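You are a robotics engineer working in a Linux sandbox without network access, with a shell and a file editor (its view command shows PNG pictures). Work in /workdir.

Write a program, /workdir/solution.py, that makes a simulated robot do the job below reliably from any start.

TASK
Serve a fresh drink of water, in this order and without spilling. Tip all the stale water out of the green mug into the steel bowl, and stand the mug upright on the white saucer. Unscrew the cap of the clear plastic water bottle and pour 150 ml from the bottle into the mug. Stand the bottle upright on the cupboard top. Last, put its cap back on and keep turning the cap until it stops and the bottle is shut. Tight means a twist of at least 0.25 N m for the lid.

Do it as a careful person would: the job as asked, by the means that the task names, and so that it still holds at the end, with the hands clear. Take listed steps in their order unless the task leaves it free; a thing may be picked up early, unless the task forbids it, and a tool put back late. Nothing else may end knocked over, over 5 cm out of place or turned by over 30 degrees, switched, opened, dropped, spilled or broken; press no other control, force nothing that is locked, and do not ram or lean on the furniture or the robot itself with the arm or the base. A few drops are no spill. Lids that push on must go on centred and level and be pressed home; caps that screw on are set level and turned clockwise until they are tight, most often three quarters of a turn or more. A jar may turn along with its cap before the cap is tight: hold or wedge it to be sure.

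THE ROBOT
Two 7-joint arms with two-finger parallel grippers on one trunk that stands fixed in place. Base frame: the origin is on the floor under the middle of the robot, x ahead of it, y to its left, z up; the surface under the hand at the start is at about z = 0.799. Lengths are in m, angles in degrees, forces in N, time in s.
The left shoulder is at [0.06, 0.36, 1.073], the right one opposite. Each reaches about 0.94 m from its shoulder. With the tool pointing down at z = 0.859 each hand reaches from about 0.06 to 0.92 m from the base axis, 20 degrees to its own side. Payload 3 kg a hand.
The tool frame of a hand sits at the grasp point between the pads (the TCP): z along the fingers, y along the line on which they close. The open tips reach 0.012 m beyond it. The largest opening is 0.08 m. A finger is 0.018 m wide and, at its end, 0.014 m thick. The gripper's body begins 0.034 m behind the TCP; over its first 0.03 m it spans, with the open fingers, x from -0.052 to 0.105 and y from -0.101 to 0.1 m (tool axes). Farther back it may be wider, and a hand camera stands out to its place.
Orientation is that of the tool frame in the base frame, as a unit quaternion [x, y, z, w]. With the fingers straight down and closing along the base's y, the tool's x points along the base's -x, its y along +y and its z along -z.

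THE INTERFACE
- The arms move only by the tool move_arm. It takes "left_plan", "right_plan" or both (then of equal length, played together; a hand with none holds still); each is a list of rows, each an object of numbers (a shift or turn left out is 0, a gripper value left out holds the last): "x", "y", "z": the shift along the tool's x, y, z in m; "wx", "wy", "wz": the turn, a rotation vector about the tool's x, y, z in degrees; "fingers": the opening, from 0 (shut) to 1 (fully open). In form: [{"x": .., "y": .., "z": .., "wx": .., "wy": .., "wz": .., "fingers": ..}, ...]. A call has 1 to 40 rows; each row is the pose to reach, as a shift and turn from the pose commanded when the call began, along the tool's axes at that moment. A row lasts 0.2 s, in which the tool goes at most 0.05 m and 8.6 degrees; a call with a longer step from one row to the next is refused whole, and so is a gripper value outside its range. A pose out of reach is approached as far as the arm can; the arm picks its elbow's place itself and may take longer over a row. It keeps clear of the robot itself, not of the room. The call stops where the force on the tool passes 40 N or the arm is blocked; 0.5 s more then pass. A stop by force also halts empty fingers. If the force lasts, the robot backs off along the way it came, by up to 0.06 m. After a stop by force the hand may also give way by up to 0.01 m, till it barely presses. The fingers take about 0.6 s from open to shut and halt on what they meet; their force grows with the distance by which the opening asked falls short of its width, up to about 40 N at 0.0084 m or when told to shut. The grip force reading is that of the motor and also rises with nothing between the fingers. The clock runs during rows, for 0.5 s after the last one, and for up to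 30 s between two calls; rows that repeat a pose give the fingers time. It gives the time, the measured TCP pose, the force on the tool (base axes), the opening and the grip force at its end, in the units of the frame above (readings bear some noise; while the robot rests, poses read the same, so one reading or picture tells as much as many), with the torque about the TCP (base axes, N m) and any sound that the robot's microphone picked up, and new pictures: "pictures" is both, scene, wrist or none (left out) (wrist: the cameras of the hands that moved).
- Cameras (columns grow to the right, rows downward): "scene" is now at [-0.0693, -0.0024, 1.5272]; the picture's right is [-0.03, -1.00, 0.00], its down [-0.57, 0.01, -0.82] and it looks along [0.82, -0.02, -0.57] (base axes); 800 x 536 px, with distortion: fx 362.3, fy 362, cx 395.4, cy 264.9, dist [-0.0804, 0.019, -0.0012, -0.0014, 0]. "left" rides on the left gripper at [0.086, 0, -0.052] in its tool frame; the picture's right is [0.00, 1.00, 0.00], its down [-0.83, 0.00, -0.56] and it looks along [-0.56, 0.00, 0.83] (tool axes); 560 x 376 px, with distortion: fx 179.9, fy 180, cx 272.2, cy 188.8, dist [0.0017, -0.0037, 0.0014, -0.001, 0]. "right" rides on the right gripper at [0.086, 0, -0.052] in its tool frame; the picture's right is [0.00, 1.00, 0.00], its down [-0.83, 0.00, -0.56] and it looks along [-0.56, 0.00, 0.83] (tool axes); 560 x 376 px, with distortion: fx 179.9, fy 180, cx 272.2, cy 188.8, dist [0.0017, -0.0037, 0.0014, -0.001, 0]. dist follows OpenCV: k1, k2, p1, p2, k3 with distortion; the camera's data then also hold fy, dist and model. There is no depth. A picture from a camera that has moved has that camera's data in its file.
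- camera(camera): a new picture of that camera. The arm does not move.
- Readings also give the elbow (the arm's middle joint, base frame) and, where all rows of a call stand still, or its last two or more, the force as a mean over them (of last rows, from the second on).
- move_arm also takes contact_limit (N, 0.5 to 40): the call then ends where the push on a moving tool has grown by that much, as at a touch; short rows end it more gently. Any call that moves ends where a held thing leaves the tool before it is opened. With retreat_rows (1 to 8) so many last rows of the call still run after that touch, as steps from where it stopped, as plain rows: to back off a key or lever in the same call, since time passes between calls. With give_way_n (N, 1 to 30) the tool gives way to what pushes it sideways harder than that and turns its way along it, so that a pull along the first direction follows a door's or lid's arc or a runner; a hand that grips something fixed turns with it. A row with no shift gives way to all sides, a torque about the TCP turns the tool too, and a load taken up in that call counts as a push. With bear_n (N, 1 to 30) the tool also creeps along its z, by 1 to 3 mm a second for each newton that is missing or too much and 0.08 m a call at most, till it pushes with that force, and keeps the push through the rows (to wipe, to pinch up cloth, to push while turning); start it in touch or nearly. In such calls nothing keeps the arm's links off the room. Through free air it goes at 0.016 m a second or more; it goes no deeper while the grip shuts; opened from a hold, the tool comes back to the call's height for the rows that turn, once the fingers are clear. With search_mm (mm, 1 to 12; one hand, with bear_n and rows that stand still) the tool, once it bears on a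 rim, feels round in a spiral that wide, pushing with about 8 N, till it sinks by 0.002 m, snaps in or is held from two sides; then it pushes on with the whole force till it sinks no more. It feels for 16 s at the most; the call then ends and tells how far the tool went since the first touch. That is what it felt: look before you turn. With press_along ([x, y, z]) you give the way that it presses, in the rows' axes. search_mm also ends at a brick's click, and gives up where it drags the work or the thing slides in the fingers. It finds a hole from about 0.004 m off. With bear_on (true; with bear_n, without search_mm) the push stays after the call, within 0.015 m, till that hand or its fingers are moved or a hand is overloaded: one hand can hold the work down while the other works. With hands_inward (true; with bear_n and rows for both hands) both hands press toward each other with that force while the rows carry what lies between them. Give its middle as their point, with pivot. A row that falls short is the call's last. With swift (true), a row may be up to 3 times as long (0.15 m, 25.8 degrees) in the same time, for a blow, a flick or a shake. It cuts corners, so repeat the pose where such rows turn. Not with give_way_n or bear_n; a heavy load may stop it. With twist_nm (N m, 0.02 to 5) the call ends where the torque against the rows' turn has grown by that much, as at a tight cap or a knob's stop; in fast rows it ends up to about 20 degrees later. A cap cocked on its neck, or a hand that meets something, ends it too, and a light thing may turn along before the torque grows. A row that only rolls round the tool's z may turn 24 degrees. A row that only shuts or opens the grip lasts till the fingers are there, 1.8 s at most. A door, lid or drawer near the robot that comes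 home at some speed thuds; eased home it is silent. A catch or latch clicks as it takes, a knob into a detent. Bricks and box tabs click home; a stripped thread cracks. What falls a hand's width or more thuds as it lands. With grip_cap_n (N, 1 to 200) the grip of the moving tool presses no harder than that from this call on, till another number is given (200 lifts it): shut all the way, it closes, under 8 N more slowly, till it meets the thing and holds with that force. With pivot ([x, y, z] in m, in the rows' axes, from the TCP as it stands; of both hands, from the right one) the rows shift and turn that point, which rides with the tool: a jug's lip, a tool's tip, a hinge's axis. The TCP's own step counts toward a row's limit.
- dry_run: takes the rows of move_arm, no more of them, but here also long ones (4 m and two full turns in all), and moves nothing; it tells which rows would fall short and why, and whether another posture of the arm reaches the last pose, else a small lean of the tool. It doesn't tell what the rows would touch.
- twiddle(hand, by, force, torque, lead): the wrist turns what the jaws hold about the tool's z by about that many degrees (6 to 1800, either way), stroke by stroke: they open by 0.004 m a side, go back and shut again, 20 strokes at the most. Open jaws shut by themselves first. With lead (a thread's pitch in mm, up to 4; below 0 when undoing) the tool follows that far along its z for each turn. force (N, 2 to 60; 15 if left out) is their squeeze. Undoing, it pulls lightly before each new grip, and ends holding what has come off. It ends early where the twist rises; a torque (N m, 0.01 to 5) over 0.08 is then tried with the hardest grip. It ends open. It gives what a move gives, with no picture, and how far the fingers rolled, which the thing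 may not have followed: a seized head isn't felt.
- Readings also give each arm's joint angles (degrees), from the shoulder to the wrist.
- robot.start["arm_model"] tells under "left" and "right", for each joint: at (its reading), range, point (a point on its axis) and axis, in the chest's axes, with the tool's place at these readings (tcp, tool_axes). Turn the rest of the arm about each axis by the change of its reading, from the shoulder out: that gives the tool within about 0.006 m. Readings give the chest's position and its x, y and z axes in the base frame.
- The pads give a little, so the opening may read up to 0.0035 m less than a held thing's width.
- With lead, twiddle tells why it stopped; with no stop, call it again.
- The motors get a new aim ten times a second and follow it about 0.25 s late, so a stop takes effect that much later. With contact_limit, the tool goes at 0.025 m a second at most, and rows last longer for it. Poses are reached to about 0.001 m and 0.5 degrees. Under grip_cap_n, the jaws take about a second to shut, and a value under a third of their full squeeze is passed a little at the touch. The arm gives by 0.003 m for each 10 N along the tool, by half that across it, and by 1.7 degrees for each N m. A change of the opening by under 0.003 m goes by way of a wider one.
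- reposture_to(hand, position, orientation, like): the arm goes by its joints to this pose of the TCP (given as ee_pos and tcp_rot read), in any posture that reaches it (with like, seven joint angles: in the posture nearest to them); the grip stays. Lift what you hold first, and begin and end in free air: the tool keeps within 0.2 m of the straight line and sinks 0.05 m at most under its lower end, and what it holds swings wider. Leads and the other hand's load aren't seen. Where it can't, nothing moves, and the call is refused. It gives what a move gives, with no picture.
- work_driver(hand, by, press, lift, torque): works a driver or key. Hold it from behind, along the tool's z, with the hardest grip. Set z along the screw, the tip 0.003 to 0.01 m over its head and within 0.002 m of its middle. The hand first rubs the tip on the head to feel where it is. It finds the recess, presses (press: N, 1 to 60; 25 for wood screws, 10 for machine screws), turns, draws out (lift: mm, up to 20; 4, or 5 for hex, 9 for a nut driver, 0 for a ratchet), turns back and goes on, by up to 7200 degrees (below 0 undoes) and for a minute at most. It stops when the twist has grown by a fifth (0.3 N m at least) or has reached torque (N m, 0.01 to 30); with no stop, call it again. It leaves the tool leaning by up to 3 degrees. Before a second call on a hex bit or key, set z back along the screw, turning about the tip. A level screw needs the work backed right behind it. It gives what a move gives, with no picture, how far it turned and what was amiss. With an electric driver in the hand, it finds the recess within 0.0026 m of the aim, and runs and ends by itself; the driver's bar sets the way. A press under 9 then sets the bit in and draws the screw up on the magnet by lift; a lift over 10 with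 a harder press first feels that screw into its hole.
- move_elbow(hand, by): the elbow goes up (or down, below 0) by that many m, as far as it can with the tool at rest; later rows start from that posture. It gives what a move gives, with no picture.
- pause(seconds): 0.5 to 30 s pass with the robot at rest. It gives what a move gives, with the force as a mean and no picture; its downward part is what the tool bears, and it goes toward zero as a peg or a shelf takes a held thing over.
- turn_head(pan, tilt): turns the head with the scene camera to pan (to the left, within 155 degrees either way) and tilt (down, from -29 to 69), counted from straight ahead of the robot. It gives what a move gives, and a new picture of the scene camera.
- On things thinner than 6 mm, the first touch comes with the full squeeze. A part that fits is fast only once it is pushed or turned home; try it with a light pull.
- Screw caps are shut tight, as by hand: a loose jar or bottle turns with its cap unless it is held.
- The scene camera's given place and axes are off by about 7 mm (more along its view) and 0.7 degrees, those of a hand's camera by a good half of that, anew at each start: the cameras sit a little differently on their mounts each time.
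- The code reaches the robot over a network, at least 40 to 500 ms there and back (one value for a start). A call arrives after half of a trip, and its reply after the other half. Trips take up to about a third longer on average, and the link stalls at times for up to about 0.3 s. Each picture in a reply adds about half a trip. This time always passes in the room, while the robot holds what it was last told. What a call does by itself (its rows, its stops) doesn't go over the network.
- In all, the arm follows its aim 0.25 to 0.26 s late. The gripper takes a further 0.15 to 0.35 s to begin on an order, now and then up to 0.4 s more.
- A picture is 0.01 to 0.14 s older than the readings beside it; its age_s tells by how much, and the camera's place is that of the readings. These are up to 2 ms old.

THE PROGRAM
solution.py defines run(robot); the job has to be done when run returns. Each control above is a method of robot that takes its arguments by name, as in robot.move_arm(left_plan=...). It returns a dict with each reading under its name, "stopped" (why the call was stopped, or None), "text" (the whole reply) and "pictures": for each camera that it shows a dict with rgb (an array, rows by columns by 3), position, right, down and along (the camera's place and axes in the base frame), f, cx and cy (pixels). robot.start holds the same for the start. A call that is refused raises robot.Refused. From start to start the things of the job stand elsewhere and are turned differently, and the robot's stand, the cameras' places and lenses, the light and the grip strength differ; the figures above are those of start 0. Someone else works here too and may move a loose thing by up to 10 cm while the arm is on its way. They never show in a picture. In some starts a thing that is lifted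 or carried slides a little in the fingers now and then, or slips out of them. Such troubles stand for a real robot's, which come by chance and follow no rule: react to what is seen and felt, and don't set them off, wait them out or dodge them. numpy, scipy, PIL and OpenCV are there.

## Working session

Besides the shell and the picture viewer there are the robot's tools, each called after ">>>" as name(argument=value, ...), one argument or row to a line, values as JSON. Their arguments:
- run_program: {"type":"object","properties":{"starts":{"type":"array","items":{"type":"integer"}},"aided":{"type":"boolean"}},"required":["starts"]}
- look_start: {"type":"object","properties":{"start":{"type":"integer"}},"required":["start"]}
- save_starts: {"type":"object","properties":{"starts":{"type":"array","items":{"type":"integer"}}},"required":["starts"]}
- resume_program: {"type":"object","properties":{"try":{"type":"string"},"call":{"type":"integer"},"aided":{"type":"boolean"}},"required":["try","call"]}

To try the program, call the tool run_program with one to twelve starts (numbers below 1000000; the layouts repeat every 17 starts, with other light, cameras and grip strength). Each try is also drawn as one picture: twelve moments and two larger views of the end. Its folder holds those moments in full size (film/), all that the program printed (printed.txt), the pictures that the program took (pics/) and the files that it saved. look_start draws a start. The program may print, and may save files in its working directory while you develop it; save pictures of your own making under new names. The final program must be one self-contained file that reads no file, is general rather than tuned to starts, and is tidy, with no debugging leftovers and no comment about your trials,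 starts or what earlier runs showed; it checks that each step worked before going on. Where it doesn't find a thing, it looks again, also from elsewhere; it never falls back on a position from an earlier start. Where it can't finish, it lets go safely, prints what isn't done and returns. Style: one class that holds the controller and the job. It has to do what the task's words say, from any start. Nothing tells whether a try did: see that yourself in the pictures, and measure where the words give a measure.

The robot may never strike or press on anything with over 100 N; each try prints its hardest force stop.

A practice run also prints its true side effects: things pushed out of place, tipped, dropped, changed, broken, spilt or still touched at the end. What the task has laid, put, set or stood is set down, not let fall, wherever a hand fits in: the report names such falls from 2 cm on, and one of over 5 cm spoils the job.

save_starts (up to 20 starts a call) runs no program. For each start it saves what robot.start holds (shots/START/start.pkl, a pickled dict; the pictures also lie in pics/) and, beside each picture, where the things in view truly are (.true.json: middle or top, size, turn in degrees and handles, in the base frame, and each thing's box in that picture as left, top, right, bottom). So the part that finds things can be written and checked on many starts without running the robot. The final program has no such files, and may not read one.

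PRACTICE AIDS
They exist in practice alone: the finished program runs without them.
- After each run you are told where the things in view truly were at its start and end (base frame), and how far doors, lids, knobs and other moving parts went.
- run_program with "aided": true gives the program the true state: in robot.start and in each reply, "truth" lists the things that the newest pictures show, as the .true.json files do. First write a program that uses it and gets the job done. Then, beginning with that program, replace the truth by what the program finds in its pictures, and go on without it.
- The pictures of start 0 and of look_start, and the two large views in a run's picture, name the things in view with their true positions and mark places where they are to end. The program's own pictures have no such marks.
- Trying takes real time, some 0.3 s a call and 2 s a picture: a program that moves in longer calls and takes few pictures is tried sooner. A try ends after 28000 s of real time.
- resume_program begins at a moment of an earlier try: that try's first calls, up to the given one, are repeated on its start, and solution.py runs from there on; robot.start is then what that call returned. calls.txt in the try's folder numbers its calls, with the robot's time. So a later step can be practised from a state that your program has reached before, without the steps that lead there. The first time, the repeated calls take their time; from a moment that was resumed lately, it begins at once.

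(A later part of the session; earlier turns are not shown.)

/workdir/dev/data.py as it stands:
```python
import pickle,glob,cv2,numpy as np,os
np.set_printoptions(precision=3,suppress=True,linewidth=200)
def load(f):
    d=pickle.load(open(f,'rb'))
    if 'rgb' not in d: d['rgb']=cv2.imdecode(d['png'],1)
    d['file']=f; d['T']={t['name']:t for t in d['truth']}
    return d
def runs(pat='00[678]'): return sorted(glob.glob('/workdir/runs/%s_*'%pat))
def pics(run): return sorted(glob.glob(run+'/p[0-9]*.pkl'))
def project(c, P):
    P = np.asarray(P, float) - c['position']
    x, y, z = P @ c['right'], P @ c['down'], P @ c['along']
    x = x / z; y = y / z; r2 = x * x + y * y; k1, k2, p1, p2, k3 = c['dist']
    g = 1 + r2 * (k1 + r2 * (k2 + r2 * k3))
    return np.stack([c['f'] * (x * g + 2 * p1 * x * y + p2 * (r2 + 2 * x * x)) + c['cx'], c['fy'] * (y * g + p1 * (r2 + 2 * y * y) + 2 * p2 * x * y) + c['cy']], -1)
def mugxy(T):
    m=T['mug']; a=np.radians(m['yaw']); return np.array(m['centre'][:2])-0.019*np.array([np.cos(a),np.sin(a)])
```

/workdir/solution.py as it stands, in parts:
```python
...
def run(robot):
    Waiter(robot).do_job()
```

```bash
cd /workdir/dev; ls ../runs/026_start124/film; cat mont.py; python3 - <<'E'
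import cv2,glob
f=sorted(glob.glob('/workdir/runs/026_start124/film/*'))
for x in f[-3:]: print(x,cv2.imread(x).shape if x.endswith('g') else '')
E
head -c 5000 ../runs/026_start124/calls.txt | cut -c1-150
```

```text
00_0s.png
01_29s.png
02_60s.png
03_98s.png
04_136s.png
05_167s.png
06_246s.png
07_324s.png
08_448s.png
09_622s.png
10_693s.png
11_752s.png
import sys,cv2,numpy as np,pickle
# mont.py out scale cols files...
out,sc,cols=sys.argv[1],float(sys.argv[2]),int(sys.argv[3]); ims=[]
for f in sys.argv[4:]:
    crop=None
    if ':' in f: f,c=f.split(':'); crop=list(map(int,c.split(',')))
    if f.endswith('pkl'):
        d=pickle.load(open(f,'rb')); im=(d['rgb'] if 'rgb' in d else cv2.imdecode(d['png'],1))[...,::-1]
    else: im=cv2.imread(f)
    if crop: im=im[crop[1]:crop[3],crop[0]:crop[2]]
    im=cv2.resize(np.ascontiguousarray(im),None,fx=sc,fy=sc,interpolation=cv2.INTER_CUBIC if sc>1 else cv2.INTER_AREA)
    cv2.putText(im,'/'.join(f.split('/')[-2:])[:-4],(3,14),0,0.45,(0,0,255),1)
    ims.append(im)
H=max(i.shape[0] for i in ims);W=max(i.shape[1] for i in ims)
g=np.zeros((H*((len(ims)+cols-1)//cols),W*cols,3),np.uint8)
for k,i in enumerate(ims): g[k//cols*H:k//cols*H+i.shape[0],k%cols*W:k%cols*W+i.shape[1]]=i
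cv2.imwrite('/workdir/dev/v/'+out+'.png',g)
/workdir/runs/026_start124/film/09_622s.png (400, 640, 3)
/workdir/runs/026_start124/film/10_693s.png (400, 640, 3)
/workdir/runs/026_start124/film/11_752s.png (400, 640, 3)
1 1.1 s pause
2 4.2 s reposture_to
3 7.4 s reposture_to
4 7.7 s camera
5 8.1 s camera
6 8.6 s camera
7 15.1 s reposture_to
8 15.4 s camera
9 15.8 s camera
10 16.2 s camera
11 20.2 s move_arm
12 20.4 s camera
13 24.0 s move_arm
14 24.2 s camera
15 25.3 s move_arm
16 28.1 s move_arm
17 29.4 s move_arm
18 29.7 s camera
19 31.2 s move_arm
20 31.4 s camera
21 33.3 s pause
22 40.0 s move_arm
23 42.6 s move_arm
24 43.5 s move_arm
25 44.9 s move_arm
26 46.6 s move_arm
27 46.9 s camera
28 51.9 s move_arm
29 56.2 s reposture_to
30 56.5 s camera
31 60.0 s move_arm
32 60.3 s camera
33 65.8 s move_arm
34 66.0 s camera
35 67.2 s move_arm
36 69.7 s move_arm
37 69.9 s camera
38 72.0 s move_arm
39 72.2 s camera
40 73.9 s move_arm
41 74.1 s camera
42 76.0 s pause
43 76.3 s camera
44 77.9 s pause
45 79.3 s move_arm
46 82.2 s move_arm
47 83.1 s move_arm
48 84.6 s move_arm
49 86.3 s move_arm
50 90.9 s move_arm
51 95.3 s reposture_to
52 97.5 s reposture_to
53 97.7 s camera
54 98.1 s camera
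55 98.5 s camera
56 106.2 s reposture_to
57 106.5 s camera
58 111.1 s move_arm
59 111.4 s camera
60 114.7 s move_arm
61 114.9 s camera
62 116.0 s move_arm
63 118.8 s move_arm
64 120.3 s move_arm
65 120.7 s camera
66 122.2 s move_arm
67 122.4 s camera
68 124.3 s pause
69 126.1 s move_arm
70 128.8 s move_arm
71 129.8 s move_arm
72 131.1 s move_arm
73 132.9 s move_arm
74 133.1 s camera
75 135.2 s pause
76 136.1 s move_arm
77 137.9 s move_arm
78 141.2 s move_arm
79 142.7 s reposture_to
80 145.1 s reposture_to
81 145.3 s camera
82 145.7 s camera
83 146.1 s camera
84 152.9 s reposture_to
85 153.1 s camera
86 156.7 s move_arm
87 156.9 s camera
88 163.2 s move_arm
89 163.5 s camera
90 164.7 s move_arm
91 167.5 s move_arm
92 167.7 s camera
93 170.5 s move_arm
94 170.8 s camera
95 172.4 s move_arm
96 172.7 s camera
97 174.6 s pause
98 174.8 s camera
99 179.3 s move_arm
100 179.5 s camera
101 179.9 s camera
102 183.2 s move_arm
103 185.9 s move_arm
104 188.7 s move_arm
105 191.4 s move_arm
106 193.7 s pause
107 195.9 s pause
108 198.2 s pause
109 200.4 s pause
110 206.0 s move_arm
111 207.3 s reposture_to
112 211.3 s move_arm
113 211.5 s camera
114 211.9 s camera
115 213.0 s move_arm
116 215.8 s move_arm
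117 216.7 s move_arm
118 218.2 s move_arm
119 219.9 s move_arm
120 220.2 s camera
121 220.5 s camera
122 225.0 s move_arm
123 228.3 s reposture_to
124 233.3 s reposture_to
125 233.6 s camera
126 235.7 s move_arm
127 236.0 s camera
128 246.1 s move_arm
129 246.3 s camera
130 247.4 s move_arm
131 250.2 s move_arm
132 251.9 s move_arm
133 252.2 s camera
134 253.8 s move_arm
135 255.6 s pause
136 257.4 s move_arm
137 260.3 s move_arm
138 261.2 s move_arm
139 263.0 s move_arm
140 264.3 s move_arm
141 265.9 s move_arm
142 268.6 s pause
143 269.8 s move_arm
144 270.7 s move_arm
145 272.5 s move_arm
146 274.9 s reposture_to
147 278.1 s move_arm
148 278.4 s camera
149 279.5 s move_arm
150 281.4 s move_arm
151 283.3 s move_arm
152 306.4 s twiddle
153 309.1 s move_arm
154 309.4 s camera
155 312.8 s move_arm
156 316.7 s reposture_to
157 316.9 s camera
158 317.3 s camera
159 319.0 s move_arm
160 320.8 s pause
161 324.0 s pause
162 327.2 s pause
163 330.5 s pause
164 333.7 s pause
165 337.0 s pause
166 340.2 s pause
167 343.4 s pause
168 346.7 s pause
169 349.9 s pause
170 353.2 s pause
171 356.4 s pause
172 359.6 s pause
173 362.9 s pause
174 366.1 s pause
175 369.4 s pause
176 372.6 s pause
177 375.8 s pause
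178 379.1 s pause
179 382.3 s pause
180 385.5 s pause
181 388.8 s pause
182 392.0 s pause
183 395.2 s pause
184 398.5 s pause
185 402.9 s move_arm
186 403.1 s camera
187 409.2 s move_arm
188 409.5 s camera
189 412.4 s move_arm
190 415.7 s pause
191 418.9 s pause
192 421.6 s pause
193 424.4 s pause
194 425.8 s move_arm
195 429.0 s pause
196 432.2 s pause
197 435.0 s pause
198 437.7 s pause
199 439.1 s move_arm
200 442.3 s pause
201 445.6 s pause
202 448.3 s pause
203 451.0 s pause
204 452.4 s move_arm
205 455.6 s pause
206 458.9 s pause
207 461.6 s pause
208 464.3 s pause
209 465.7 s move_arm
210 468.9 s pause
211 472.2 s pause
212 475.3 s pause
213 478.5 s pause
214 481.6 s pause
215 484.7 s pause
216 487.9 s pause
217 489.0 s move_arm
218 492.3 s pause
219 495.5 s pause
220 498.7 s pause
221 502.0 s pause
222 505.2 s pause
223 508.4 s pause
224 511.7 s pause
225 514.9 s pause
226 518.2 s pause
227 521.4 s pause
228 524.6 s pause
229 527.9 s pause
230 531.1 s pause
231 534.4 s pause
232 535.3 s move_arm
233 538.5 s pause
234 541.8 s pause
235 545.0 s pause
236 548.3 s pause
237 551.5 s pause
238 554.8 s pause
239 558.0 s pause
240 561.2 s pause
241 564.5 s pause
242 567.7 s pause
243 571.0 s pause
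244 574.2 s pause
245 577.5 s pause
246 580.7 s pause
247 583.6 s move_arm
248 586.4 s move_arm
249 589.1 s move_arm
250 592.4 s pause
251 595.6 s pause
252 598.8 s pause
253 602.1 s pause
254 605.3 s pause
255 608.5 s pause
256 611.8 s pause
257 615.0 s pause
258 618.3 s pause
259 621.5 s pause
260 624.8 s pause
261 628.0 s pause
262 631.2 s pause
263 634.5 s pause
26
```

View /workdir/runs/026_start124/film.png

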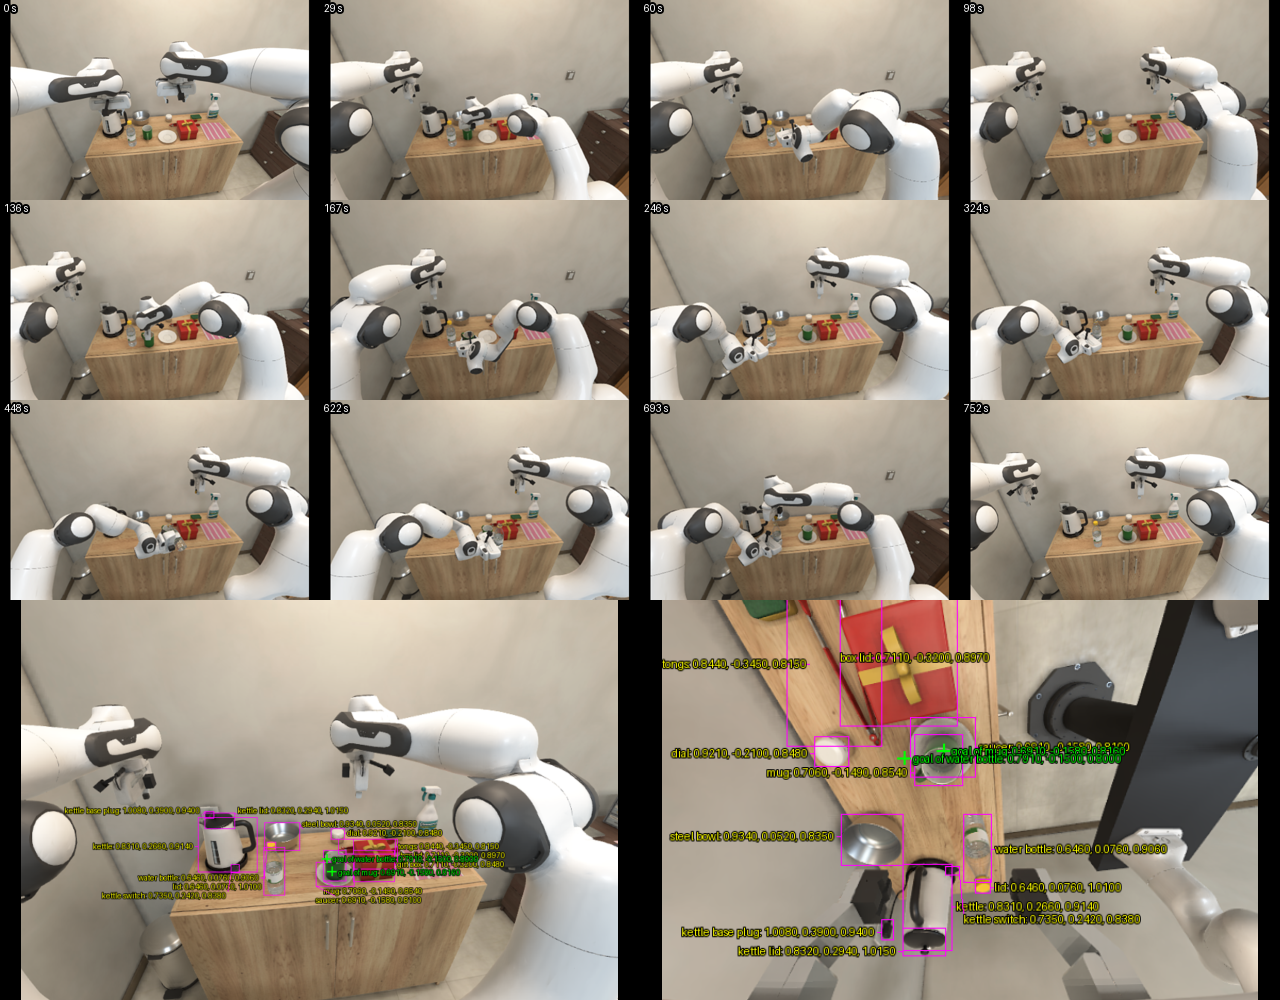

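```bash
cd /workdir/dev; ls ../runs/026_start124/pics | tail -4; F=""; for k in $(seq 124 135); do f=$(ls ../runs/026_start$k/pics/*scene*.png ../runs/026_start$k/pics/*scene*.jpg 2>/dev/null | sort | tail -1); cp $f v/e$k.png; F="$F v/e$k.png:290,210,560,390"; done; python3 mont.py end26 1.7 3 $F
```

```text
356_right.json
356_right.png
357_scene.json
357_scene.png
```

View /workdir/dev/v/end26.png

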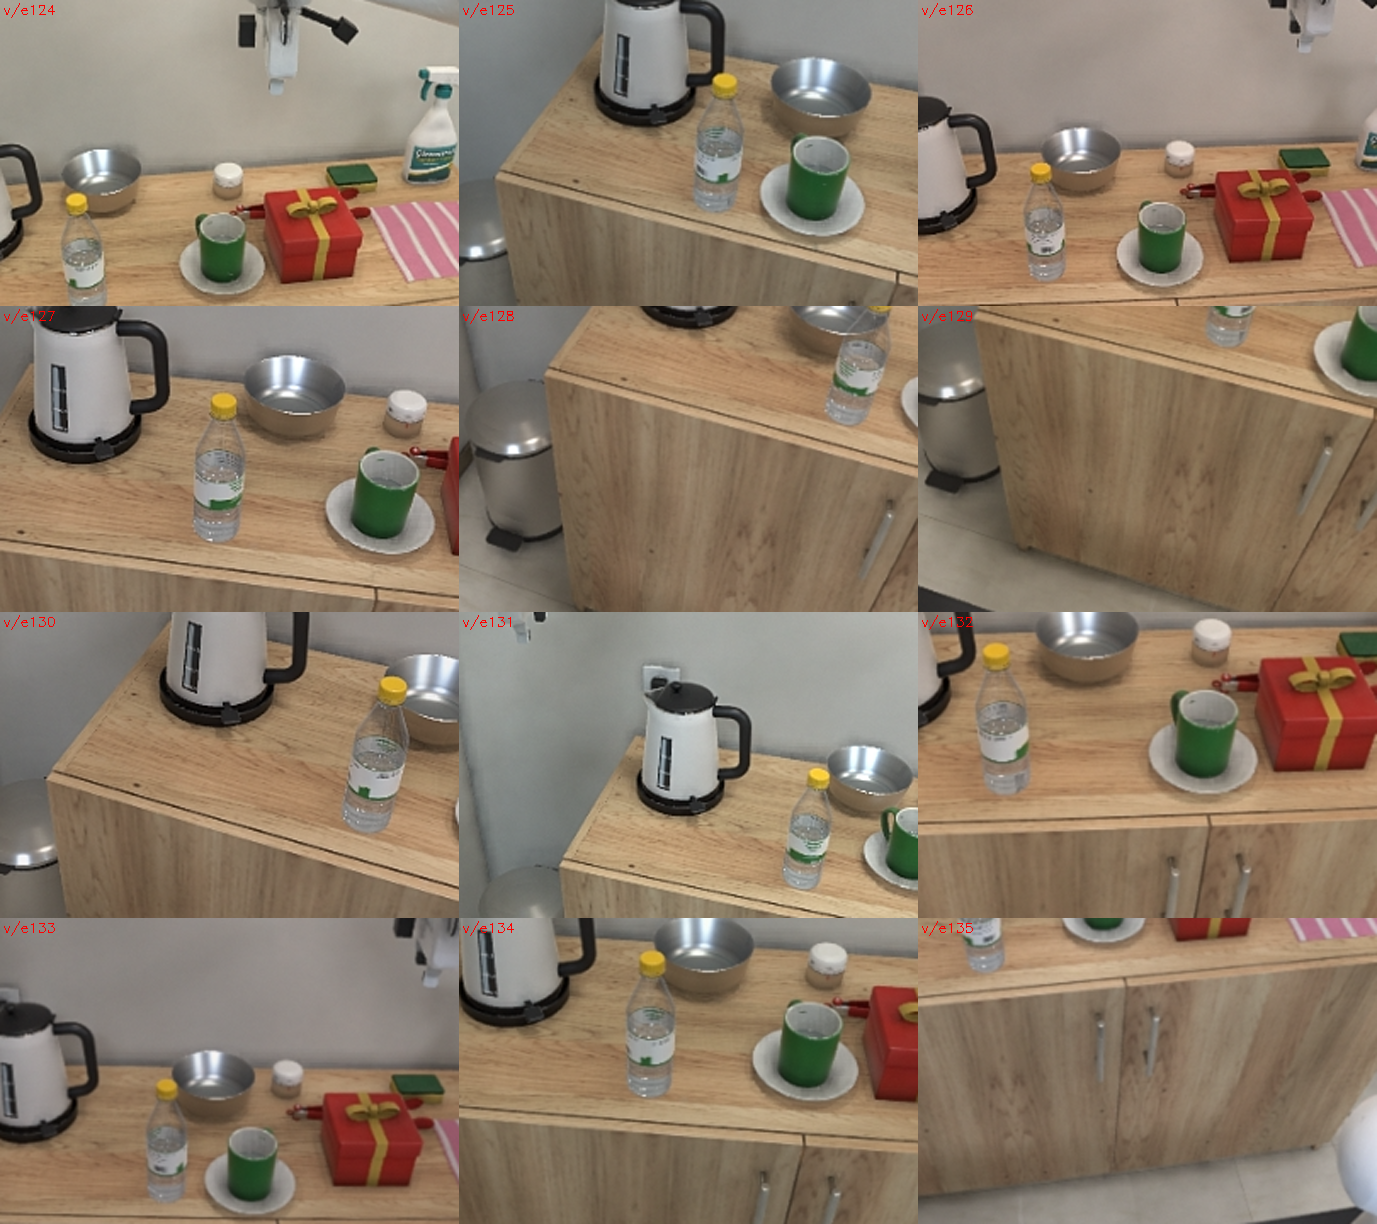

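```bash
cd /workdir/dev; python3 - <<'E'
import json,glob,numpy as np,subprocess
from data import project
F=[]
for k in (128,129,130,131,135):
    f=sorted(glob.glob(f'/workdir/runs/026_start{k}/pics/*scene.json'))[-1]; c=json.load(open(f))
    c={a:np.array(b) if isinstance(b,list) else b for a,b in c.items()}; c.setdefault('f',c.get('fx'))
    u,v=project(c,[0.74,-0.04,0.88]).astype(int); F.append(f'v/e{k}.png:{max(u-120,0)},{max(v-85,0)},{u+120},{v+85}')
subprocess.run(['python3','mont.py','end26b','1.9','3',*F])
E
cmp ../solution.py good_v5.py && echo same; grep -n -i -E "open\(|pickle|truth|debug|start [0-9]|trial|print\(" ../solution.py
```

```text
same
1325:        print(f'By its weight, the bottle has given {self.poured:.0f} ml.')
1423:                print('Trouble:', trouble)
1436:                print('Trouble:', trouble)
1441:        print('Not done:', '; '.join(what for what, so in undone.items() if so) or 'the last check')
```

View /workdir/dev/v/end26b.png

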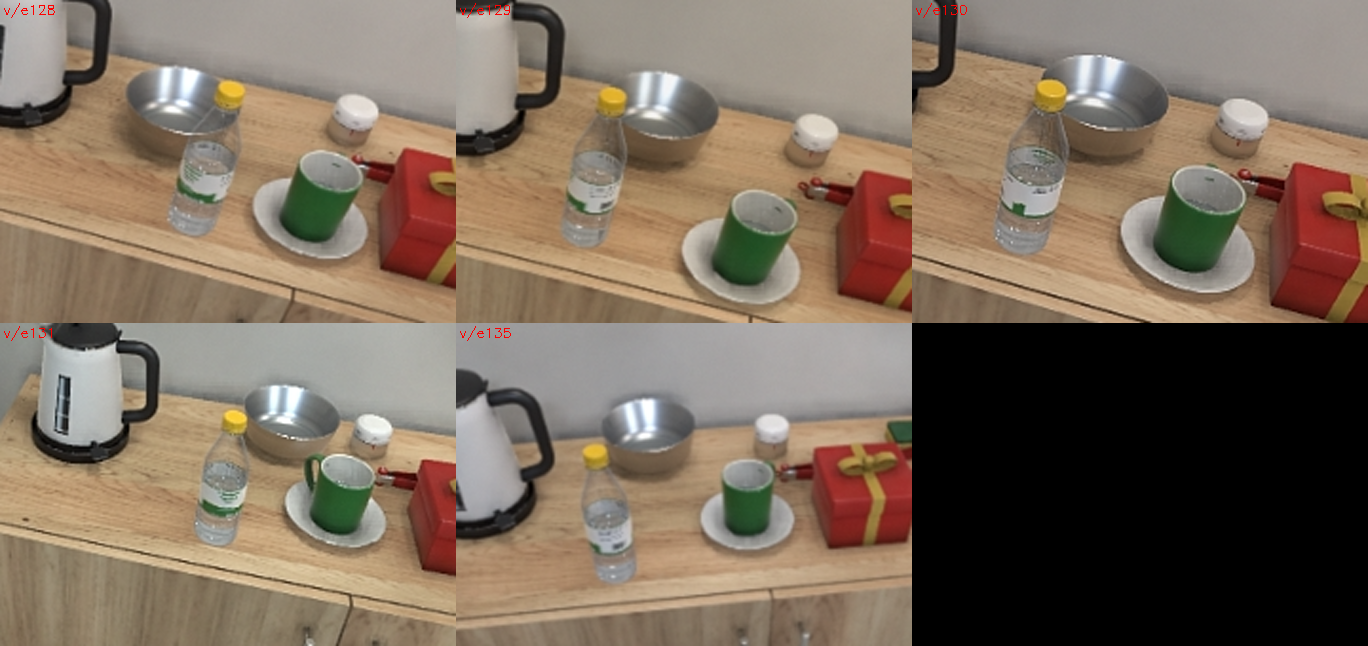

